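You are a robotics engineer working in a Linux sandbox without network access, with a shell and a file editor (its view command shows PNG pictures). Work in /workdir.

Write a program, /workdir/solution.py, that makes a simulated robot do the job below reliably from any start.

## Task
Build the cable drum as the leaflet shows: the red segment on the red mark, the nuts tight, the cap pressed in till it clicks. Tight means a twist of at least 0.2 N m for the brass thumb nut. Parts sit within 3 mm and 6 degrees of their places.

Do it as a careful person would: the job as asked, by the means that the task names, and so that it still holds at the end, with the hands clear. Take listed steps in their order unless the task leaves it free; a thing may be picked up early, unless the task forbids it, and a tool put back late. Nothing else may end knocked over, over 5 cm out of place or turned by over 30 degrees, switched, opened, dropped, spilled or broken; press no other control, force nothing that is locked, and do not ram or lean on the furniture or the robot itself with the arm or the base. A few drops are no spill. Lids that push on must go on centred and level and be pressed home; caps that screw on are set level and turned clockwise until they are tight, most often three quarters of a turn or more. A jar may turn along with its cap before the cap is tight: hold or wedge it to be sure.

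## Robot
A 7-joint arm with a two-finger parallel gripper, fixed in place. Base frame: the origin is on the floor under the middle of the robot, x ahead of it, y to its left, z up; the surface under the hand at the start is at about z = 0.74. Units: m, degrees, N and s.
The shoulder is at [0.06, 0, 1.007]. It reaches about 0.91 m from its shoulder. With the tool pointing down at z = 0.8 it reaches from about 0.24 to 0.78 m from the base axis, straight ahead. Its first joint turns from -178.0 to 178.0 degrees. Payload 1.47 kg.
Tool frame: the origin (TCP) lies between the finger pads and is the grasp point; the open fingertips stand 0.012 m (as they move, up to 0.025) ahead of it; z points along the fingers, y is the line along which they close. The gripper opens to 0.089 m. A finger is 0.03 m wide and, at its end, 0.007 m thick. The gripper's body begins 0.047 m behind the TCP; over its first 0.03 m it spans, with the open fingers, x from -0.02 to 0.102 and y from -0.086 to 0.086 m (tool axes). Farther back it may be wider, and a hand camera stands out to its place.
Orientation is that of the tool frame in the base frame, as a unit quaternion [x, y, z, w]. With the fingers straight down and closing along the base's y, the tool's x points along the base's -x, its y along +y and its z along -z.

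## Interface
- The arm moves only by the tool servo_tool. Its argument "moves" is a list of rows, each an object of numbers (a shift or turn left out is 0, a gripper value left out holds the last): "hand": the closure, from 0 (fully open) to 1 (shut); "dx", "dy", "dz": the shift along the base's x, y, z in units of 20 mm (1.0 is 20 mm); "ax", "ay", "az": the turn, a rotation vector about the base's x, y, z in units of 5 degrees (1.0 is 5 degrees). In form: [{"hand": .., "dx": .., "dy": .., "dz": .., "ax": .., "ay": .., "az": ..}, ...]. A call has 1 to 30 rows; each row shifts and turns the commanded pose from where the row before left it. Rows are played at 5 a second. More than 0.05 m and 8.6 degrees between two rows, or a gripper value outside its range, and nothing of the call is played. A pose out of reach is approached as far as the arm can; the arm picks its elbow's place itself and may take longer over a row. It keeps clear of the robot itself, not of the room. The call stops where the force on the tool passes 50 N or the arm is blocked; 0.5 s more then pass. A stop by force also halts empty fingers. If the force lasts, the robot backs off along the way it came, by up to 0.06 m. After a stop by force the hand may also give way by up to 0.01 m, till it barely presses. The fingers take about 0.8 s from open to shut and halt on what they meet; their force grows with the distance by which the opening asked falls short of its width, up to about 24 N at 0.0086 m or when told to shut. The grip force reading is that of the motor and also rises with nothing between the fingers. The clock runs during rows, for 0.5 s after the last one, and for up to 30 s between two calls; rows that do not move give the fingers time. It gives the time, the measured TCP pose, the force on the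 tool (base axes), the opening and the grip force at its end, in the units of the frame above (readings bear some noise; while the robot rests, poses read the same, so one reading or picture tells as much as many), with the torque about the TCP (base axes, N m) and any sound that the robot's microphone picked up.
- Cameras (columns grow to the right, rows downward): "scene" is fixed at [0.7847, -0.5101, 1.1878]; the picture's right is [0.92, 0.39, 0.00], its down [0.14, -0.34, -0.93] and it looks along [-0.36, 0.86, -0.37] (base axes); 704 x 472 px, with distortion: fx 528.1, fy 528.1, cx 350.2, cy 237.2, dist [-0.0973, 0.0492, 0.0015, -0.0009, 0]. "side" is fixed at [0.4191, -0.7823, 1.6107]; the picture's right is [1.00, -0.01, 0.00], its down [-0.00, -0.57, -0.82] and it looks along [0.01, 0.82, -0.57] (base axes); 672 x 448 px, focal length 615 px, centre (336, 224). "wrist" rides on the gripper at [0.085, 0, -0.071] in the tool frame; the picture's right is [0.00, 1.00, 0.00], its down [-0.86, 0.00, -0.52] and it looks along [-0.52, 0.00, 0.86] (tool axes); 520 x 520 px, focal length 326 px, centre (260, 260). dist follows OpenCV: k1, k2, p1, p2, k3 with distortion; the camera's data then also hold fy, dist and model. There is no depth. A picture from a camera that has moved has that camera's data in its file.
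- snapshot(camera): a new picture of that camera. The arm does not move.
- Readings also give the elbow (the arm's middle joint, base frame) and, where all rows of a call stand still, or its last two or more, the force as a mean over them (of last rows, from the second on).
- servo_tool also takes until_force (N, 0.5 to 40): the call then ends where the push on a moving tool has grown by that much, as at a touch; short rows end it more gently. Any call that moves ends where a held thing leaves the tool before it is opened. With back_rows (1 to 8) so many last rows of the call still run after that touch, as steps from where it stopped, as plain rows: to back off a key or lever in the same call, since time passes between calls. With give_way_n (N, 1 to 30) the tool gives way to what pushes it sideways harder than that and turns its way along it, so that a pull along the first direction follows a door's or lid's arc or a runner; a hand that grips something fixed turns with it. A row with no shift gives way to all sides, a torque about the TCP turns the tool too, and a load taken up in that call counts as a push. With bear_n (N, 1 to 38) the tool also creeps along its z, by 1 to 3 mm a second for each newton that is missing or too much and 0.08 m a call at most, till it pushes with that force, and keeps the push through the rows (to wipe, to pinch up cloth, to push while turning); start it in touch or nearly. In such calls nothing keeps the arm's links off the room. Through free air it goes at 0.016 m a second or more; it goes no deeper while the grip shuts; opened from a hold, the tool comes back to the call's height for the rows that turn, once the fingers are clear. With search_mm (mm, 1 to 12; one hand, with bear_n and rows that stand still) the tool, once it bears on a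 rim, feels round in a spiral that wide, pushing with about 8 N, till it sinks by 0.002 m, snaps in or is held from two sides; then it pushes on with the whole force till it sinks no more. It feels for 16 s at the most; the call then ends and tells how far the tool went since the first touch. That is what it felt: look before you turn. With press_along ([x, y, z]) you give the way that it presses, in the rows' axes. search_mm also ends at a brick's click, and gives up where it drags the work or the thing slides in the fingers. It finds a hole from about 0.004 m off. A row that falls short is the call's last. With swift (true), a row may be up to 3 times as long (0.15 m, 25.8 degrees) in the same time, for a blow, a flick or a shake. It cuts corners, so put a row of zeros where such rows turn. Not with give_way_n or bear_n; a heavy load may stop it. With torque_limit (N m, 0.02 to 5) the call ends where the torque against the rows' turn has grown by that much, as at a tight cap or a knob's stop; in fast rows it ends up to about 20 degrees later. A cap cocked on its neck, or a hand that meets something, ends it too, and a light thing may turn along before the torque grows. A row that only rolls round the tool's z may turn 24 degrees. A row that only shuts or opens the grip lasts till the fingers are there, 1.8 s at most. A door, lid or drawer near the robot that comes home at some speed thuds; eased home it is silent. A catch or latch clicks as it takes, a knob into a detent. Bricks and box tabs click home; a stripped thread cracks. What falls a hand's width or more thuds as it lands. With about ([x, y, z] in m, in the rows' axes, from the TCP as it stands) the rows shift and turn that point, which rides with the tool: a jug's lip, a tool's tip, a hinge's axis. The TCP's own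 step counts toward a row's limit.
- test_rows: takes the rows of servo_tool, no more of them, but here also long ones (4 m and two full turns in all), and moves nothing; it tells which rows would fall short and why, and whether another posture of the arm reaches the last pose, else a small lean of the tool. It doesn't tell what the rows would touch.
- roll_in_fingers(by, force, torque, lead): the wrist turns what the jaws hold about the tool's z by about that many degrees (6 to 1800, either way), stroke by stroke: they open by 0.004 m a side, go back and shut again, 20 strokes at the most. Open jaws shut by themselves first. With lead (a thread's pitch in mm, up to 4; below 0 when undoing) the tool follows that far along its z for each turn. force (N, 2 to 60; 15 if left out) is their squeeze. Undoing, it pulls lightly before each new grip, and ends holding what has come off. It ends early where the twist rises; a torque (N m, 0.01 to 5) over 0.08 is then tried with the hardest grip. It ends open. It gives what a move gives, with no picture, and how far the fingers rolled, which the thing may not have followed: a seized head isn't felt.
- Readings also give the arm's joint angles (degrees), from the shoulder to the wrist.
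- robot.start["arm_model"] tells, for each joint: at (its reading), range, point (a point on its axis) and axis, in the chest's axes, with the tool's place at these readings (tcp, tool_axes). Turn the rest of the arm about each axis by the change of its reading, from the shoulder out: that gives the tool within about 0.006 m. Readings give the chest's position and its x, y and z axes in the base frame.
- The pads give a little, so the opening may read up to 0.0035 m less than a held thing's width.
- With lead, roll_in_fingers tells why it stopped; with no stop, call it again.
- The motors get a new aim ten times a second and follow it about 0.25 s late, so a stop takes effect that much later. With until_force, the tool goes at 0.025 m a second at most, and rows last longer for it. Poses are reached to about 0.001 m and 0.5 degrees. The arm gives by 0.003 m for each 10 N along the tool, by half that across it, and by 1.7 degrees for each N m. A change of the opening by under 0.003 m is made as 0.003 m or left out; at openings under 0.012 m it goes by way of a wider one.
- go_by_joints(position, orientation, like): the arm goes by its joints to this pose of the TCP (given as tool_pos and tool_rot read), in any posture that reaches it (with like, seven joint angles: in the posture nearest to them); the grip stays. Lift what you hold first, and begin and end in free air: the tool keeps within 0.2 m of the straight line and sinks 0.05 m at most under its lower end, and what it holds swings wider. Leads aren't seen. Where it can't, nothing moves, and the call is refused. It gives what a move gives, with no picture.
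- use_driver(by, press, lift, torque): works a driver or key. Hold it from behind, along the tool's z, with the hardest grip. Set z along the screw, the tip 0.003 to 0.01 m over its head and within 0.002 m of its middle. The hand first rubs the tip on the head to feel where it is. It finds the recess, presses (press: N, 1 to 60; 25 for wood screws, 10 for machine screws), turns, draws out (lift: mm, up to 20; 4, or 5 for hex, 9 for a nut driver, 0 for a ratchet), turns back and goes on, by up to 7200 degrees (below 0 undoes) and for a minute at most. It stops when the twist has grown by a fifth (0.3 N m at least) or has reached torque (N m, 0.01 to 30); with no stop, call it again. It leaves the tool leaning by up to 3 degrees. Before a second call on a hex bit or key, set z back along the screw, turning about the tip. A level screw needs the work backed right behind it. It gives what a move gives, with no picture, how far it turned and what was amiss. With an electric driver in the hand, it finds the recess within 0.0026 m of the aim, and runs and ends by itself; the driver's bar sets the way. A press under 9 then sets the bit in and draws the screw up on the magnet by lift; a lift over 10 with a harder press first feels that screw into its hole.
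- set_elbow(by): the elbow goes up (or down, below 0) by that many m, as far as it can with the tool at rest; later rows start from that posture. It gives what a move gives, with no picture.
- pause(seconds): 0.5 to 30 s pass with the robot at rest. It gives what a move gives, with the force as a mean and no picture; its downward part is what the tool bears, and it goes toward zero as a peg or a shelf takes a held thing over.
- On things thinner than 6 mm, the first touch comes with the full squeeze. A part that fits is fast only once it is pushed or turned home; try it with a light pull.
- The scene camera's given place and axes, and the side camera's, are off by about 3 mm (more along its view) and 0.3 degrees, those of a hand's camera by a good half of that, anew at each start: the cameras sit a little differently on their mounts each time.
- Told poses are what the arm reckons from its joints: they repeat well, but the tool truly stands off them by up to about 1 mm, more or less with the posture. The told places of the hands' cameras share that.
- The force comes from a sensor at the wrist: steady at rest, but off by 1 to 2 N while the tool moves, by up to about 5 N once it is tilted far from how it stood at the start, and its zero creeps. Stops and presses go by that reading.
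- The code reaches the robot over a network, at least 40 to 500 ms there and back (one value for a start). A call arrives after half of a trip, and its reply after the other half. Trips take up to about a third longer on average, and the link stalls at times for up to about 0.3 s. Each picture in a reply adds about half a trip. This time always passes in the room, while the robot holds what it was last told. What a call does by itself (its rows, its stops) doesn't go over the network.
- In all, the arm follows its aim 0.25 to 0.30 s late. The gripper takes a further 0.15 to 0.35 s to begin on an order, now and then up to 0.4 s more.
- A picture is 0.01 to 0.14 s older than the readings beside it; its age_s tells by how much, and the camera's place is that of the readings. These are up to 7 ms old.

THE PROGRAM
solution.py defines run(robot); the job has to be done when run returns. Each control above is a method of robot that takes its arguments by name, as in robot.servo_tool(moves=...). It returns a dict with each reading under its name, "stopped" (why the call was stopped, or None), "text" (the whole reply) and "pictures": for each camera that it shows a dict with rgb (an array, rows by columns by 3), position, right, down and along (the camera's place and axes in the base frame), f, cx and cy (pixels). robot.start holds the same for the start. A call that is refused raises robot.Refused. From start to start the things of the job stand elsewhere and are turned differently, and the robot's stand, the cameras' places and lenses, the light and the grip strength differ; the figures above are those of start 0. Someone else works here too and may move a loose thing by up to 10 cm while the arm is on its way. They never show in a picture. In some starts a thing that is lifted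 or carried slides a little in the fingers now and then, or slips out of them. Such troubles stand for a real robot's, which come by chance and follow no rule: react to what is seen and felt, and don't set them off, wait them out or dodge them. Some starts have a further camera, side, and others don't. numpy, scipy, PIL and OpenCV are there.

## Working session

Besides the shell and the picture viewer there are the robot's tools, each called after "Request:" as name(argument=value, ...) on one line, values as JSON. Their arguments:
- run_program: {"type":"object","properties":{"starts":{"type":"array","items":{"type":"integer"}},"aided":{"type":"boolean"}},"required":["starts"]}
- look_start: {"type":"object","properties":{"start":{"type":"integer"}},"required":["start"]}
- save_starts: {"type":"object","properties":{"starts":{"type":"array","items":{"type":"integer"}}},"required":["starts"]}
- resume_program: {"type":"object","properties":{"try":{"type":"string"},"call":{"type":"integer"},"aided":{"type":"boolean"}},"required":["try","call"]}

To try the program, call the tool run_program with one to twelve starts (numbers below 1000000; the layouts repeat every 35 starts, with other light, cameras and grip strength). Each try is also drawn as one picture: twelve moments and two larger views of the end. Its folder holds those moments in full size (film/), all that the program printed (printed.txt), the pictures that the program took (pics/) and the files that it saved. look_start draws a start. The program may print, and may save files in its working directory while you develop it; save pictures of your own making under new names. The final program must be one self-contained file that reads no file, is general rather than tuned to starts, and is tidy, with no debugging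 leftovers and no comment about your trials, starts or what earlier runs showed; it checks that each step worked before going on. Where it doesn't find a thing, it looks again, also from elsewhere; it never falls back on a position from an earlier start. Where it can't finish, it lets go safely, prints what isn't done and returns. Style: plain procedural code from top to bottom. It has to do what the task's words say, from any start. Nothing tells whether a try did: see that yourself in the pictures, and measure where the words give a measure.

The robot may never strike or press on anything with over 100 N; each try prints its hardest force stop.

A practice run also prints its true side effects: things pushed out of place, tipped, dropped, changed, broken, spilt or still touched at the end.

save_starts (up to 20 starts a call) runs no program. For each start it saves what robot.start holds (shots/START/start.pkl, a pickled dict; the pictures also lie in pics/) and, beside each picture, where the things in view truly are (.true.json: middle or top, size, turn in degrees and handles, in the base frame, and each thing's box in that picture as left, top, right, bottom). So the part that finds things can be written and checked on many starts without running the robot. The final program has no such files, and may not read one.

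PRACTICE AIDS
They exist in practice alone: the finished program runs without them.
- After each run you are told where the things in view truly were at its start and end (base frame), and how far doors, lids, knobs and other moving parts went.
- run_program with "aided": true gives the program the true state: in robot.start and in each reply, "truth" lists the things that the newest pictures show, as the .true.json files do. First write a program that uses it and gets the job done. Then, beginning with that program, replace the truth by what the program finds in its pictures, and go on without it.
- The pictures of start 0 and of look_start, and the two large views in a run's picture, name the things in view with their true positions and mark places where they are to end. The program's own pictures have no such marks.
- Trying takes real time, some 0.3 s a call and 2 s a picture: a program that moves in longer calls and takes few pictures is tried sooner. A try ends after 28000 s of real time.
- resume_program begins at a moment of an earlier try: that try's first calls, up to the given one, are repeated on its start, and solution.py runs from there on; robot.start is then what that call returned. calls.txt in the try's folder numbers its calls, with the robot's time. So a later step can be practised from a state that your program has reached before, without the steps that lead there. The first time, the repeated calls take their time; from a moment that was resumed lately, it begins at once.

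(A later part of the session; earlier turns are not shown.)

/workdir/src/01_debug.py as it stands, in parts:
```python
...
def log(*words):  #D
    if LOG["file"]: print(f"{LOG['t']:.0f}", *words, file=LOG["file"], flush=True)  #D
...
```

Request:
run_program(starts=[65,43,49,61,63,64,66,69,42], aided=true)

```text
start 65: the program ran to its end; ended at 1056 s after 484 calls; force stops 0; side effects: none; picture: runs/022_start65/film.png
truly, at the start (base frame, m): red rim segment middle [0.249, 0.468, 0.765], turned -43.0 degrees; white rim segment middle [0.064, 0.536, 0.765], turned -129.0 degrees; white rim segment middle [0.305, 0.524, 0.765], turned -47.0 degrees; white rim segment middle [0.232, 0.663, 0.765], turned -87.0 degrees; white rim segment middle [0.192, 0.411, 0.765], turned -44.0 degrees; white rim segment middle [0.069, 0.409, 0.755], turned -53.0 degrees; top drum cheek middle [0.581, 0.171, 0.771], turned -45.0 degrees; spacer sleeve middle [0.115, 0.471, 0.766], turned -130.0 degrees; spacer sleeve middle [0.17, 0.362, 0.766], turned -122.0 degrees; spacer sleeve middle [0.306, 0.251, 0.766], turned -45.0 degrees; anchor pin middle [0.645, -0.049, 0.749], turned 50.0 degrees; brass thumb nut middle [0.349, 0.208, 0.761], turned -45.0 degrees; brass thumb nut middle [0.4, 0.149, 0.761], turned 83.0 degrees; brass thumb nut middle [0.434, 0.123, 0.761], turned -45.0 degrees; shaft cap middle [0.486, 0.068, 0.763], turned -45.0 degrees; drum hub middle [0.401, 0.351, 0.798], turned -45.0 degrees
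truly, at the end (base frame, m): red rim segment middle [0.346, 0.296, 0.799], turned -45.0 degrees; white rim segment middle [0.456, 0.407, 0.799], turned 135.0 degrees; white rim segment middle [0.381, 0.427, 0.799], turned -165.0 degrees; white rim segment middle [0.476, 0.331, 0.799], turned 75.0 degrees; white rim segment middle [0.421, 0.276, 0.799], turned 15.0 degrees; white rim segment middle [0.325, 0.372, 0.799], turned -105.0 degrees; top drum cheek middle [0.402, 0.351, 0.822], turned -45.0 degrees; spacer sleeve middle [0.416, 0.403, 0.8], turned -86.0 degrees; spacer sleeve middle [0.349, 0.338, 0.8], turned 178.0 degrees; spacer sleeve middle [0.44, 0.313, 0.8], turned -120.0 degrees; anchor pin middle [0.343, 0.293, 0.811], turned 71.0 degrees; brass thumb nut middle [0.415, 0.403, 0.824], turned -57.0 degrees; brass thumb nut middle [0.349, 0.338, 0.824], turned 89.0 degrees; brass thumb nut middle [0.439, 0.313, 0.824], turned -53.0 degrees; shaft cap middle [0.401, 0.351, 0.844], turned -45.0 degrees; drum hub middle [0.401, 0.351, 0.798], turned -45.0 degrees
The drum is built.

start 43: the program ran to its end; ended at 1280 s after 538 calls; force stops 0; side effects: none; picture: runs/022_start43/film.png
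truly, at the start (base frame, m): red rim segment middle [0.355, 0.503, 0.765], turned -43.0 degrees; white rim segment middle [0.264, 0.593, 0.765], turned -48.0 degrees; white rim segment middle [0.411, 0.56, 0.765], turned -47.0 degrees; white rim segment middle [0.336, 0.651, 0.765], turned -4.0 degrees; white rim segment middle [0.298, 0.447, 0.765], turned -44.0 degrees; white rim segment middle [0.135, 0.597, 0.755], turned -150.0 degrees; top drum cheek middle [0.687, 0.206, 0.771], turned -45.0 degrees; spacer sleeve middle [0.26, 0.533, 0.766], turned 67.0 degrees; spacer sleeve middle [0.374, 0.264, 0.748], turned 133.0 degrees; spacer sleeve middle [0.3, 0.375, 0.766], turned 43.0 degrees; anchor pin middle [0.646, 0.052, 0.776], turned -45.0 degrees; brass thumb nut middle [0.472, 0.242, 0.761], turned -36.0 degrees; brass thumb nut middle [0.477, 0.185, 0.761], turned -153.0 degrees; brass thumb nut middle [0.545, 0.126, 0.761], turned 36.0 degrees; shaft cap middle [0.592, 0.104, 0.763], turned -45.0 degrees; drum hub middle [0.507, 0.387, 0.798], turned -45.0 degrees
truly, at the end (base frame, m): red rim segment middle [0.451, 0.331, 0.799], turned -45.0 degrees; white rim segment middle [0.583, 0.366, 0.799], turned 75.0 degrees; white rim segment middle [0.487, 0.462, 0.799], turned -165.0 degrees; white rim segment middle [0.562, 0.442, 0.799], turned 136.0 degrees; white rim segment middle [0.528, 0.311, 0.799], turned 15.0 degrees; white rim segment middle [0.432, 0.407, 0.799], turned -105.0 degrees; top drum cheek middle [0.507, 0.386, 0.822], turned -45.0 degrees; spacer sleeve middle [0.521, 0.439, 0.8], turned 5.0 degrees; spacer sleeve middle [0.455, 0.373, 0.8], turned -59.0 degrees; spacer sleeve middle [0.545, 0.348, 0.8], turned 89.0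 degrees; anchor pin middle [0.448, 0.328, 0.811], turned -45.0 degrees; brass thumb nut middle [0.521, 0.439, 0.824], turned -17.0 degrees; brass thumb nut middle [0.455, 0.373, 0.824], turned -176.0 degrees; brass thumb nut middle [0.545, 0.348, 0.824], turned 26.0 degrees; shaft cap middle [0.507, 0.387, 0.844], turned -45.0 degrees; drum hub middle [0.507, 0.387, 0.798], turned -45.0 degrees
The drum is built.

start 49: the program ran to its end; ended at 1538 s after 703 calls; force stops 0; side effects: none; picture: runs/022_start49/film.png
truly, at the start (base frame, m): red rim segment middle [0.249, 0.468, 0.765], turned -43.0 degrees; white rim segment middle [0.17, 0.61, 0.765], turned 135.0 degrees; white rim segment middle [0.305, 0.524, 0.765], turned -47.0 degrees; white rim segment middle [0.223, 0.66, 0.765], turned 127.0 degrees; white rim segment middle [0.192, 0.411, 0.765], turned -44.0 degrees; white rim segment middle [0.062, 0.534, 0.765], turned -65.0 degrees; top drum cheek middle [0.581, 0.171, 0.771], turned -45.0 degrees; spacer sleeve middle [0.104, 0.435, 0.766], turned -165.0 degrees; spacer sleeve middle [0.269, 0.288, 0.766], turned -45.0 degrees; spacer sleeve middle [0.217, 0.266, 0.748], turned 136.0 degrees; anchor pin middle [0.54, 0.017, 0.776], turned -45.0 degrees; brass thumb nut middle [0.166, 0.333, 0.752], turned -44.0 degrees; brass thumb nut middle [0.267, 0.229, 0.752], turned -44.0 degrees; brass thumb nut middle [0.398, 0.134, 0.761], turned 163.0 degrees; shaft cap middle [0.486, 0.068, 0.763], turned -45.0 degrees; drum hub middle [0.401, 0.351, 0.798], turned -45.0 degrees
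truly, at the end (base frame, m): red rim segment middle [0.345, 0.297, 0.799], turned -45.0 degrees; white rim segment middle [0.38, 0.427, 0.799], turned -165.0 degrees; white rim segment middle [0.325, 0.372, 0.799], turned -105.0 degrees; white rim segment middle [0.421, 0.276, 0.799], turned 15.0 degrees; white rim segment middle [0.456, 0.407, 0.799], turned 135.0 degrees; white rim segment middle [0.477, 0.331, 0.799], turned 75.0 degrees; top drum cheek middle [0.401, 0.352, 0.822], turned -45.0 degrees; spacer sleeve middle [0.415, 0.404, 0.8], turned 120.0 degrees; spacer sleeve middle [0.439, 0.314, 0.8], turned 30.0 degrees; spacer sleeve middle [0.348, 0.338, 0.8], turned 105.0 degrees; anchor pin middle [0.342, 0.294, 0.811], turned -43.0 degrees; brass thumb nut middle [0.439, 0.313, 0.824], turned -3.0 degrees; brass thumb nut middle [0.415, 0.404, 0.824], turned 86.0 degrees; brass thumb nut middle [0.349, 0.338, 0.824], turned 147.0 degrees; shaft cap middle [0.401, 0.352, 0.844], turned 0.0 degrees; drum hub middle [0.401, 0.352, 0.798], turned -45.0 degrees
The drum is built.

start 61: the program ran to its end; ended at 1352 s after 620 calls; force stops 0; side effects: none; picture: runs/022_start61/film.png
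truly, at the start (base frame, m): red rim segment middle [0.39, 0.326, 0.765], turned -43.0 degrees; white rim segment middle [0.33, 0.426, 0.765], turned -142.0 degrees; white rim segment middle [0.447, 0.383, 0.765], turned -47.0 degrees; white rim segment middle [0.361, 0.559, 0.761], turned 100.0 degrees; white rim segment middle [0.333, 0.27, 0.765], turned -44.0 degrees; white rim segment middle [0.208, 0.394, 0.765], turned -88.0 degrees; top drum cheek middle [0.723, 0.03, 0.771], turned -45.0 degrees; spacer sleeve middle [0.374, 0.183, 0.766], turned -45.0 degrees; spacer sleeve middle [0.411, 0.146, 0.766], turned -45.0 degrees; spacer sleeve middle [0.585, -0.019, 0.766], turned -64.0 degrees; anchor pin middle [0.682, -0.125, 0.776], turned -45.0 degrees; brass thumb nut middle [0.455, 0.12, 0.761], turned -135.0 degrees; brass thumb nut middle [0.475, 0.026, 0.752], turned -44.0 degrees; brass thumb nut middle [0.567, -0.064, 0.751], turned -54.0 degrees; shaft cap middle [0.643, -0.096, 0.763], turned -142.0 degrees; drum hub middle [0.542, 0.21, 0.798], turned -45.0 degrees
truly, at the end (base frame, m): red rim segment middle [0.487, 0.156, 0.799], turned -45.0 degrees; white rim segment middle [0.467, 0.232, 0.799], turned -105.0 degrees; white rim segment middle [0.598, 0.267, 0.799], turned 135.0 degrees; white rim segment middle [0.618, 0.191, 0.799], turned 75.0 degrees; white rim segment middle [0.563, 0.135, 0.799], turned 16.0 degrees; white rim segment middle [0.522, 0.286, 0.799], turned -165.0 degrees; top drum cheek middle [0.543, 0.212, 0.822], turned -45.0 degrees; spacer sleeve middle [0.49, 0.197, 0.8], turned -90.0 degrees; spacer sleeve middle [0.556, 0.264, 0.8], turned 61.0 degrees; spacer sleeve middle [0.58, 0.173, 0.8], turned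 72.0 degrees; anchor pin middle [0.484, 0.152, 0.811], turned -46.0 degrees; brass thumb nut middle [0.49, 0.197, 0.824], turned -144.0 degrees; brass thumb nut middle [0.556, 0.263, 0.824], turned -73.0 degrees; brass thumb nut middle [0.581, 0.173, 0.824], turned -56.0 degrees; shaft cap middle [0.542, 0.211, 0.844], turned -127.0 degrees; drum hub middle [0.542, 0.211, 0.798], turned -45.0 degrees
The drum is built.

start 63: the program ran to its end; ended at 833 s after 362 calls; force stops 0; side effects: none; picture: runs/022_start63/film.png
truly, at the start (base frame, m): red rim segment middle [0.249, 0.468, 0.765], turned -43.0 degrees; white rim segment middle [0.148, 0.581, 0.765], turned 150.0 degrees; white rim segment middle [0.305, 0.524, 0.765], turned -47.0 degrees; white rim segment middle [0.193, 0.651, 0.765], turned 159.0 degrees; white rim segment middle [0.183, 0.422, 0.765], turned -113.0 degrees; white rim segment middle [0.038, 0.516, 0.765], turned -100.0 degrees; top drum cheek middle [0.581, 0.171, 0.771], turned -45.0 degrees; spacer sleeve middle [0.224, 0.25, 0.748], turned -42.0 degrees; spacer sleeve middle [0.184, 0.304, 0.748], turned 134.0 degrees; spacer sleeve middle [0.355, 0.151, 0.752], turned 89.0 degrees; anchor pin middle [0.531, 0.031, 0.776], turned 137.0 degrees; brass thumb nut middle [0.349, 0.208, 0.761], turned -45.0 degrees; brass thumb nut middle [0.392, 0.165, 0.761], turned -45.0 degrees; brass thumb nut middle [0.411, 0.125, 0.761], turned 56.0 degrees; shaft cap middle [0.486, 0.068, 0.763], turned -45.0 degrees; drum hub middle [0.401, 0.351, 0.798], turned -45.0 degrees
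truly, at the end (base frame, m): red rim segment middle [0.345, 0.296, 0.799], turned -45.0 degrees; white rim segment middle [0.381, 0.427, 0.799], turned -165.0 degrees; white rim segment middle [0.457, 0.407, 0.799], turned 135.0 degrees; white rim segment middle [0.421, 0.276, 0.799], turned 15.0 degrees; white rim segment middle [0.477, 0.331, 0.799], turned 75.0 degrees; white rim segment middle [0.326, 0.372, 0.799], turned -105.0 degrees; top drum cheek middle [0.581, 0.171, 0.771], turned -45.0 degrees; spacer sleeve middle [0.349, 0.338, 0.8], turned 30.0 degrees; spacer sleeve middle [0.439, 0.313, 0.8], turned -61.0 degrees; spacer sleeve middle [0.415, 0.404, 0.8], turned 120.0 degrees; anchor pin middle [0.522, 0.067, 0.763], turned -75.0 degrees; brass thumb nut middle [0.349, 0.208, 0.761], turned -45.0 degrees; brass thumb nut middle [0.392, 0.165, 0.761], turned -45.0 degrees; brass thumb nut middle [0.411, 0.125, 0.761], turned 56.0 degrees; shaft cap middle [0.471, 0.079, 0.763], turned -49.0 degrees; drum hub middle [0.401, 0.351, 0.798], turned -45.0 degrees
Not done: still to be built in: top drum cheek, brass thumb nut, brass thumb nut, brass thumb nut, anchor pin, shaft cap.

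start 64: the program ran to its end; ended at 1196 s after 493 calls; force stops 0; side effects: none; picture: runs/022_start64/film.png
truly, at the start (base frame, m): red rim segment middle [0.39, 0.468, 0.765], turned -43.0 degrees; white rim segment middle [0.3, 0.558, 0.765], turned -48.0 degrees; white rim segment middle [0.447, 0.524, 0.765], turned -47.0 degrees; white rim segment middle [0.427, 0.64, 0.758], turned -45.0 degrees; white rim segment middle [0.334, 0.411, 0.765], turned -44.0 degrees; white rim segment middle [0.243, 0.502, 0.765], turned -46.0 degrees; top drum cheek middle [0.723, 0.171, 0.771], turned -45.0 degrees; spacer sleeve middle [0.296, 0.381, 0.766], turned 55.0 degrees; spacer sleeve middle [0.25, 0.551, 0.766], turned 133.0 degrees; spacer sleeve middle [0.361, 0.269, 0.748], turned 135.0 degrees; anchor pin middle [0.682, 0.017, 0.776], turned -45.0 degrees; brass thumb nut middle [0.441, 0.237, 0.761], turned -64.0 degrees; brass thumb nut middle [0.534, 0.143, 0.761], turned 167.0 degrees; brass thumb nut middle [0.572, 0.102, 0.761], turned 52.0 degrees; shaft cap middle [0.658, 0.05, 0.763], turned 133.0 degrees; drum hub middle [0.542, 0.351, 0.798], turned -45.0 degrees
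truly, at the end (base frame, m): red rim segment middle [0.487, 0.296, 0.799], turned -45.0 degrees; white rim segment middle [0.618, 0.331, 0.799], turned 75.0 degrees; white rim segment middle [0.598, 0.406, 0.799], turned 135.0 degrees; white rim segment middle [0.467, 0.372, 0.799], turned -105.0 degrees; white rim segment middle [0.522, 0.427, 0.799], turned -166.0 degrees; white rim segment middle [0.563, 0.275, 0.799], turned 14.0 degrees; top drum cheek middle [0.542, 0.351, 0.822], turned -45.0 degrees; spacer sleeve middle [0.557, 0.403, 0.8], turned -34.0 degrees; spacer sleeve middle [0.491, 0.337, 0.8], turned 118.0 degrees; spacer sleeve middle [0.58, 0.313, 0.8], turned 45.0 degrees; anchor pin middle [0.484, 0.293, 0.811], turned -45.0 degrees; brass thumb nut middle [0.58, 0.313, 0.824], turned -75.0 degrees; brass thumb nut middle [0.557, 0.403, 0.824], turned 174.0 degrees; brass thumb nut middle [0.49, 0.337, 0.824], turned 23.0 degrees; shaft cap middle [0.542, 0.351, 0.844], turned 148.0 degrees; drum hub middle [0.542, 0.351, 0.798], turned -45.0 degrees
The drum is built.

start 66: the program ran to its end; ended at 1571 s after 717 calls; force stops 0; side effects: none; picture: runs/022_start66/film.png
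truly, at the start (base frame, m): red rim segment middle [0.355, 0.362, 0.765], turned -43.0 degrees; white rim segment middle [0.187, 0.333, 0.765], turned 135.0 degrees; white rim segment middle [0.411, 0.418, 0.765], turned -47.0 degrees; white rim segment middle [0.273, 0.478, 0.765], turned -161.0 degrees; white rim segment middle [0.298, 0.305, 0.765], turned -44.0 degrees; white rim segment middle [0.208, 0.396, 0.765], turned -46.0 degrees; top drum cheek middle [0.687, 0.065, 0.771], turned -45.0 degrees; spacer sleeve middle [0.333, 0.151, 0.748], turned 135.0 degrees; spacer sleeve middle [0.301, 0.233, 0.766], turned -86.0 degrees; spacer sleeve middle [0.345, 0.138, 0.748], turned -45.0 degrees; anchor pin middle [0.646, -0.089, 0.776], turned -45.0 degrees; brass thumb nut middle [0.455, 0.102, 0.761], turned -45.0 degrees; brass thumb nut middle [0.482, 0.04, 0.761], turned 78.0 degrees; brass thumb nut middle [0.675, -0.115, 0.761], turned -64.0 degrees; shaft cap middle [0.592, -0.038, 0.763], turned -45.0 degrees; drum hub middle [0.507, 0.245, 0.798], turned -45.0 degrees
truly, at the end (base frame, m): red rim segment middle [0.452, 0.19, 0.799], turned -45.0 degrees; white rim segment middle [0.432, 0.266, 0.799], turned -105.0 degrees; white rim segment middle [0.527, 0.17, 0.799], turned 15.0 degrees; white rim segment middle [0.564, 0.301, 0.799], turned 135.0 degrees; white rim segment middle [0.583, 0.224, 0.799], turned 75.0 degrees; white rim segment middle [0.488, 0.321, 0.799], turned -165.0 degrees; top drum cheek middle [0.507, 0.245, 0.822], turned -45.0 degrees; spacer sleeve middle [0.456, 0.232, 0.8], turned 111.0 degrees; spacer sleeve middle [0.522, 0.298, 0.8], turned -57.0 degrees; spacer sleeve middle [0.546, 0.207, 0.8], turned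 -149.0 degrees; anchor pin middle [0.448, 0.187, 0.811], turned -78.0 degrees; brass thumb nut middle [0.522, 0.298, 0.824], turned -32.0 degrees; brass thumb nut middle [0.546, 0.207, 0.824], turned 83.0 degrees; brass thumb nut middle [0.455, 0.232, 0.824], turned -43.0 degrees; shaft cap middle [0.508, 0.245, 0.844], turned -45.0 degrees; drum hub middle [0.508, 0.245, 0.798], turned -45.0 degrees
The drum is built.

start 69: the program ran to its end; ended at 1079 s after 503 calls; force stops 0; side effects: none; picture: runs/022_start69/film.png
truly, at the start (base frame, m): red rim segment middle [0.355, 0.433, 0.765], turned -43.0 degrees; white rim segment middle [0.288, 0.548, 0.765], turned 103.0 degrees; white rim segment middle [0.392, 0.493, 0.765], turned -26.0 degrees; white rim segment middle [0.336, 0.629, 0.765], turned -57.0 degrees; white rim segment middle [0.298, 0.376, 0.765], turned -44.0 degrees; white rim segment middle [0.194, 0.446, 0.765], turned -47.0 degrees; top drum cheek middle [0.687, 0.136, 0.771], turned -45.0 degrees; spacer sleeve middle [0.165, 0.54, 0.748], turned 48.0 degrees; spacer sleeve middle [0.434, 0.143, 0.752], turned -48.0 degrees; spacer sleeve middle [0.383, 0.172, 0.748], turned -44.0 degrees; anchor pin middle [0.646, -0.019, 0.776], turned -45.0 degrees; brass thumb nut middle [0.257, 0.34, 0.761], turned -46.0 degrees; brass thumb nut middle [0.318, 0.255, 0.752], turned -107.0 degrees; brass thumb nut middle [0.511, 0.063, 0.751], turned -76.0 degrees; shaft cap middle [0.592, 0.033, 0.763], turned -45.0 degrees; drum hub middle [0.507, 0.316, 0.798], turned -45.0 degrees
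truly, at the end (base frame, m): red rim segment middle [0.452, 0.261, 0.799], turned -45.0 degrees; white rim segment middle [0.563, 0.371, 0.799], turned 135.0 degrees; white rim segment middle [0.432, 0.337, 0.799], turned -105.0 degrees; white rim segment middle [0.487, 0.392, 0.799], turned -165.0 degrees; white rim segment middle [0.583, 0.295, 0.799], turned 75.0 degrees; white rim segment middle [0.527, 0.241, 0.799], turned 15.0 degrees; top drum cheek middle [0.507, 0.316, 0.822], turned -45.0 degrees; spacer sleeve middle [0.521, 0.369, 0.8], turned -34.0 degrees; spacer sleeve middle [0.455, 0.302, 0.8], turned 105.0 degrees; anchor pin middle [0.449, 0.257, 0.811], turned -45.0 degrees; brass thumb nut middle [0.455, 0.303, 0.824], turned -54.0 degrees; brass thumb nut middle [0.545, 0.278, 0.824], turned -60.0 degrees; brass thumb nut middle [0.521, 0.368, 0.824], turned -106.0 degrees; shaft cap middle [0.507, 0.316, 0.844], turned -45.0 degrees; drum hub middle [0.507, 0.316, 0.798], turned -45.0 degrees; drum parts board middle [0.486, 0.295, 0.76], turned -45.0 degrees
The drum is built.

start 42: the program ran to its end; ended at 1075 s after 494 calls; force stops 0; side effects: none; picture: runs/022_start42/film.png
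truly, at the start (base frame, m): red rim segment middle [0.39, 0.539, 0.765], turned -43.0 degrees; white rim segment middle [0.172, 0.56, 0.765], turned 149.0 degrees; white rim segment middle [0.447, 0.595, 0.765], turned -47.0 degrees; white rim segment middle [0.392, 0.726, 0.765], turned 56.0 degrees; white rim segment middle [0.334, 0.482, 0.765], turned -44.0 degrees; white rim segment middle [0.243, 0.572, 0.765], turned -46.0 degrees; top drum cheek middle [0.723, 0.242, 0.771], turned -45.0 degrees; spacer sleeve middle [0.303, 0.646, 0.766], turned -97.0 degrees; spacer sleeve middle [0.191, 0.644, 0.748], turned 45.0 degrees; spacer sleeve middle [0.448, 0.322, 0.766], turned -45.0 degrees; anchor pin middle [0.682, 0.088, 0.776], turned -45.0 degrees; brass thumb nut middle [0.491, 0.278, 0.761], turned -45.0 degrees; brass thumb nut middle [0.386, 0.323, 0.752], turned 134.0 degrees; brass thumb nut middle [0.562, 0.193, 0.761], turned 46.0 degrees; shaft cap middle [0.627, 0.139, 0.763], turned -45.0 degrees
truly, at the end (base frame, m): red rim segment middle [0.487, 0.367, 0.799], turned -45.0 degrees; white rim segment middle [0.563, 0.347, 0.799], turned 15.0 degrees; white rim segment middle [0.598, 0.478, 0.799], turned 135.0 degrees; white rim segment middle [0.467, 0.443, 0.799], turned -105.0 degrees; white rim segment middle [0.522, 0.499, 0.799], turned -165.0 degrees; white rim segment middle [0.618, 0.403, 0.799], turned 76.0 degrees; top drum cheek middle [0.542, 0.423, 0.822], turned -45.0 degrees; spacer sleeve middle [0.556, 0.476, 0.8], turned -66.0 degrees; spacer sleeve middle [0.491, 0.409, 0.8], turned 167.0 degrees; spacer sleeve middle [0.581, 0.385, 0.8], turned -105.0 degrees; anchor pin middle [0.483, 0.364, 0.811], turned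 -46.0 degrees; brass thumb nut middle [0.49, 0.409, 0.824], turned -68.0 degrees; brass thumb nut middle [0.556, 0.475, 0.824], turned -77.0 degrees; brass thumb nut middle [0.581, 0.385, 0.824], turned 38.0 degrees; shaft cap middle [0.543, 0.423, 0.844], turned -15.0 degrees; drum hub middle [0.543, 0.423, 0.798], turned -45.0 degrees
The drum is built.
```

```bash
cd /workdir; N=8 python3 dev/r.py 022 | cut -c1-150; cat > dev/f.py <<'E'
import sys,glob,re,numpy as np
for d in sorted(glob.glob(f'/workdir/runs/{sys.argv[1]}_start*')):
    L=open(d+'/log.txt').read().split('\n')
    F=[np.hypot(*eval(l.split(' F ')[1].split(']')[0]+']')[:2]) for l in L if 'torque_limit' in l]
    print(d.split('start')[-1],'side max %.0f mean %.1f n %d'%(max(F,default=0),np.mean(F) if F else 0,len(F)),[l.split()[2]+'/'+l.split()[3] for l in L if ' twist ' in l])
E
python3 dev/f.py 022
```

```text
== 42 The drum is built. t 1074
3:white 208 slid 29 0.29 [-6.6 0.5 -7.3 | -0.0 -0.1 0.3] TRUTH [7.4 -0.4 9.3] tilt 2 vs 0
3:white 208 carry failed True
3:white 214 grip 30 0.28 [-0.3 0.0 -0.0 | -0.0 -0.0 0.0] TRUTH [7.4 -0.3 8.6] tilt 2 vs 0
3:white 229 drum [-0.2 0.0 0.0 | -0.0 -0.0 -0.0] 0.7583921464175497 0.7513375764916558
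3:white 240 inspect white [33, 34] 0.8 [-317.5 -110.3 13.8] tilt 1 yaw 179 moved [0.2 0.1 0.5] 
6:white 382 slid 51 0.69 [-0.6 -0.5 2.0 | 0.3 -0.2 -1.5] 
13:nut 823 plan None
13:nut 823 aside plan (3.47, 'w25 t-90 c0.2 g16', '[-324.0 -131.0 10.6] tilt 24 yaw -115')
... 3 more
== 43 The drum is built. t 1278
2:white 180 call 68 F [0.2, 0.2, 0.2] {'stopped': 'row 6: the held thing left the tool', 'heard': 'thud'}
2:white 180 travel failed True [141.8 -100.6 -27.5 | -0.0 0.3 -161.5] [40.6, 43.7, 24.2, 72.3, -17.9, 67.1, -50.7] [41. 48. 0. 65. -0. 67. 87.]
2:white 180 carry failed False
2:white 180 DROPPED [-171.4 52.8 124.2] tilt 179 yaw 162
2:white 192 found white 0.79 [-188.7 59.6 12.1] tilt 0 yaw 175 
2:white 205 inspect white [26, 27] 0.77 [-304.9 61.3 12.3] tilt 0 yaw -139 moved [0.1 0.3 -1.5] 
4:white 311 call 125 F [-0.2, -0.3, 0.4] {'stopped': 'row 8: the held thing left the tool'}
4:white 311 travel failed True [122.3 14.3 11.0 | -0.0 -0.2 -77.9] [31.0, 25.5, 27.8, 108.7, -15.0, 49.7, -26.4] [48. 38. 0. 83. 0. 59. 33.]
... 14 more
== 49 The drum is built. t 1536
2:white 229 inspect white [35, 36] 0.79 [-190.2 -110.2 12.2] tilt 0 yaw -179 moved [-0.5 -0.0 -1.1] 
3:white 302 slid 43 0.63 [0.9 -1.0 -1.1 | -0.2 0.2 -1.0] 
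5:white 356 gone white -0.03 [-190.1 50.0 12.2] tilt 0 yaw 178 [50]
5:white 356 found white 0.67 [-226.3 10.4 15.8] tilt 1 yaw 180 TRUTH [0.6 -1.9 -3.1] tilt 0 vs 1
5:white 378 slid 53 0.71 [3.0 0.3 0.2 | -0.0 0.3 -1.3] 
6:white 416 slid 59 0.69 [0.2 -0.2 1.0 | -0.2 0.5 -0.4] 
7:sleeve 464 lowered [0.8 1.1 44.9 | 0.2 -0.1 0.1] [-0.5, 0.4, -0.2]
7:sleeve 471 lowered [-0.2 -1.3 -0.9 | -0.3 -0.1 -0.0] [-0.7, 0.5, -0.6]
... 43 more
== 61 The drum is built. t 1350
3:white 210 call 89 F [0.3, -0.3, 0.0] {'stopped': 'row 4: the held thing left the tool'}
3:white 210 DROPPED [-190.5 -108.4 69.4] tilt 180 yaw 1
3:white 219 found white 0.76 [-191.3 -109.7 12.1] tilt 0 yaw -179 
3:white 229 inspect white [31, 32] 0.78 [-307.8 5.1 13.8] tilt 1 yaw 83 moved [0.3 0.0 0.4] 
3:white 246 call 108 F [0.2, 0.3, -0.1] {'stopped': 'row 5: the held thing left the tool'}
3:white 246 travel failed True [290.8 -245.2 -53.4 | -0.6 0.6 -143.5] [36.0, 17.3, 23.1, 106.5, -4.1, 64.2, 21.6] [ 17. 28. 0. 101. 8. 48. 116.]
3:white 246 carry failed False
3:white 246 DROPPED [-306.5 8.7 149.4] tilt 173 yaw 84
... 32 more
== 63 Not done: still to be built in: top drum cheek, brass thumb nut, brass thumb nut, brass th t 827
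3:white 258 slid 40 0.65 [-0.1 -0.8 1.2 | -0.5 -0.1 -0.8] 
7:sleeve 422 lowered [-0.3 0.9 44.2 | 0.0 -0.2 -0.0] [0.4, -0.4, 1.3]
7:sleeve 425 lowered [0.7 -0.8 44.3 | -0.0 0.2 -0.1] [0.3, -0.5, 1.0]
7:sleeve 428 lowered [0.9 1.8 44.1 | 0.0 -0.2 -0.0] [0.3, -0.2, 0.9]
7:sleeve 432 lowered [0.2 0.8 44.3 | -0.2 0.3 0.0] [0.4, -0.3, 0.9]
7:sleeve 435 lowered [-0.1 -0.2 44.1 | 0.0 0.2 -0.0] [0.6, 0.0, 0.9]
7:sleeve 438 lowered [1.8 1.8 44.0 | 0.0 -0.2 0.1] [0.6, 0.1, 0.8]
7:sleeve 441 lowered [-0.6 -2.4 43.2 | 0.0 -0.2 0.1] [0.5, -0.2, 0.4]
... 29 more
== 64 The drum is built. t 1193
2:white 183 slid 24 0.73 [-1.8 -0.1 2.7 | -0.1 0.9 -1.3] 
3:white 244 lowered [-0.2 -0.6 -0.6 | 0.1 -0.2 -0.2] [-0.1, -0.9, 2.6]
4:white 281 call 111 F [0.0, -0.5, 0.2] {'stopped': 'row 8: the held thing left the tool'}
4:white 281 travel failed True [176.9 -42.7 10.4 | 0.4 -0.5 -75.0] [29.6, 28.4, 33.1, 106.3, -19.5, 51.2, -17.6] [43. 38. 0. 83. -0. 59. 29.]
4:white 281 carry failed False
4:white 281 DROPPED [-225.9 -54.2 85.4] tilt 180 yaw 135
4:white 293 found white 0.81 [-249.3 -62.1 12.0] tilt 0 yaw 152 
4:white 303 inspect white [38, 39] 0.79 [-189.6 -111.0 12.3] tilt 0 yaw -179 moved [-0.3 0.1 -0.0] 
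... 9 more
== 65 The drum is built. t 1054
6:white 316 plan None
6:white 316 aside plan (14.07, 'w24 t-7 c8.7 g16 tip[25. 0. 0.]', '[-204.0 -59.0 12.0] tilt 0 yaw 45')
6:white 316 aside plan (7.41, 'w24 t-15 c1.9 g16', '[-264.0 -11.0 19.3] tilt 40 yaw 105')
6:white 352 inspect white [45, 46] 0.8 [-275.0 -13.3 12.1] tilt 90 yaw 99 moved [-10.2 6.6 -7.9] 
6:white 352 plan None
6:white 352 aside plan (5.74, 'w24 t0 c1.6 g16', '[-204.0 -59.0 16.3] tilt 40 yaw 165')
6:white 384 inspect white [49, 50] 0.76 [-251.8 -7.3 13.6] tilt 1 yaw 103 moved [10.9 -6.0 -3.5] 
6:white 401 slid 52 0.71 [0.2 -0.2 0.8 | -0.2 -0.2 -1.1] 
... 4 more
== 66 The drum is built. t 1570
2:white 231 call 93 F [-0.2, 0.6, -0.2] {'stopped': 'row 5: the held thing left the tool'}
2:white 231 travel failed True [145.6 -105.0 -28.0 | 0.2 0.1 168.7] [52.3, 19.4, -4.0, 107.2, 1.8, 53.4, 81.1] [ 31. 30. 0. 96. -0. 54. -104.]
2:white 231 carry failed False
2:white 231 DROPPED [-177.4 52.8 124.6] tilt 180 yaw 12
2:white 244 found white 0.79 [-189.7 48.0 12.1] tilt 0 yaw -179 
2:white 258 inspect white [37, 38] 0.78 [-334.2 -0.5 12.3] tilt 0 yaw 65 moved [-0.2 0.0 -1.5] 
2:white 288 lowered [0.3 0.2 -0.7 | 0.2 0.2 0.2] [-2.2, -1.0, 3.2]
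5:white 403 slid 56 0.42 [-2.7 0.4 4.0 | 0.0 -1.4 1.0] TRUTH [3.4 0.7 -3.4] tilt 1 vs 2
... 62 more
== 69 The drum is built. t 1077
3:white 263 slid 40 0.68 [0.5 0.3 -1.7 | -0.0 0.1 -0.6] 
7:sleeve 429 lowered [-0.5 -0.1 -0.2 | -0.0 0.2 0.1] [-2.0, -3.7, 6.1]
11:nut 574 plan None
11:nut 574 aside plan (2.46, 'w25 t-70 c0.3 g16', '[-276.0 -95.0 10.6] tilt 24 yaw -175')
11:nut 611 inspect nut [82, 83] 0.66 [182.2 -176.2 -0.9] tilt 55 yaw 1 moved [0.3 -0.3 0.4] 
11:nut 611 plan None
11:nut 611 aside plan (1.35, 'w25 t-50 c0.3 g16', '[-180.0 -71.0 9.5] tilt 12 yaw 85')
11:nut 648 inspect nut [86, 87] 0.65 [-194.0 -160.0 8.2] tilt 0 yaw 45 moved [-0.2 0.3 -0.2] 
... 2 more
42 side max 16 mean 3.7 n 27 ['0.33/27.9', '0.31/27.8', '0.24/27.6']
43 side max 5 mean 1.7 n 27 ['0.25/27.9', '0.27/27.4', '0.3/27.6']
49 side max 4 mean 1.6 n 24 ['0.29/27.9', '0.25/27.5', '0.26/28.0']
61 side max 13 mean 3.7 n 28 ['0.25/27.7', '0.28/27.7', '0.28/28.2']
63 side max 0 mean 0.0 n 0 []
64 side max 4 mean 1.7 n 26 ['0.27/22.9', '0.25/22.9', '0.25/23.0']
65 side max 4 mean 1.6 n 25 ['0.29/27.5', '0.3/28.0', '0.26/28.1']
66 side max 4 mean 1.7 n 26 ['0.25/24.0', '0.23/24.0', '0.24/23.4']
69 side max 4 mean 1.8 n 25 ['0.29/27.4', '0.31/27.5', '0.27/27.6']
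```

```bash
cd /workdir && wc -l src/*.py solution.py && ls runs | tail -20
```

```text
    14 src/00_head.py
    32 src/01_debug.py
   191 src/10_geometry.py
   129 src/20_kit.py
   247 src/30_arm.py
   207 src/40_seeing.py
    72 src/45_kit_search.py
   279 src/50_finding.py
   221 src/60_grasps.py
   167 src/70_handling.py
   298 src/80_job.py
  1857 solution.py
  3714 total
017_start18
017_start27
018_start16
019_start16
020_start16
021_start18
021_start19
021_start25
021_start30
021_start5
021_start8
022_start42
022_start43
022_start49
022_start61
022_start63
022_start64
022_start65
022_start66
022_start69
```

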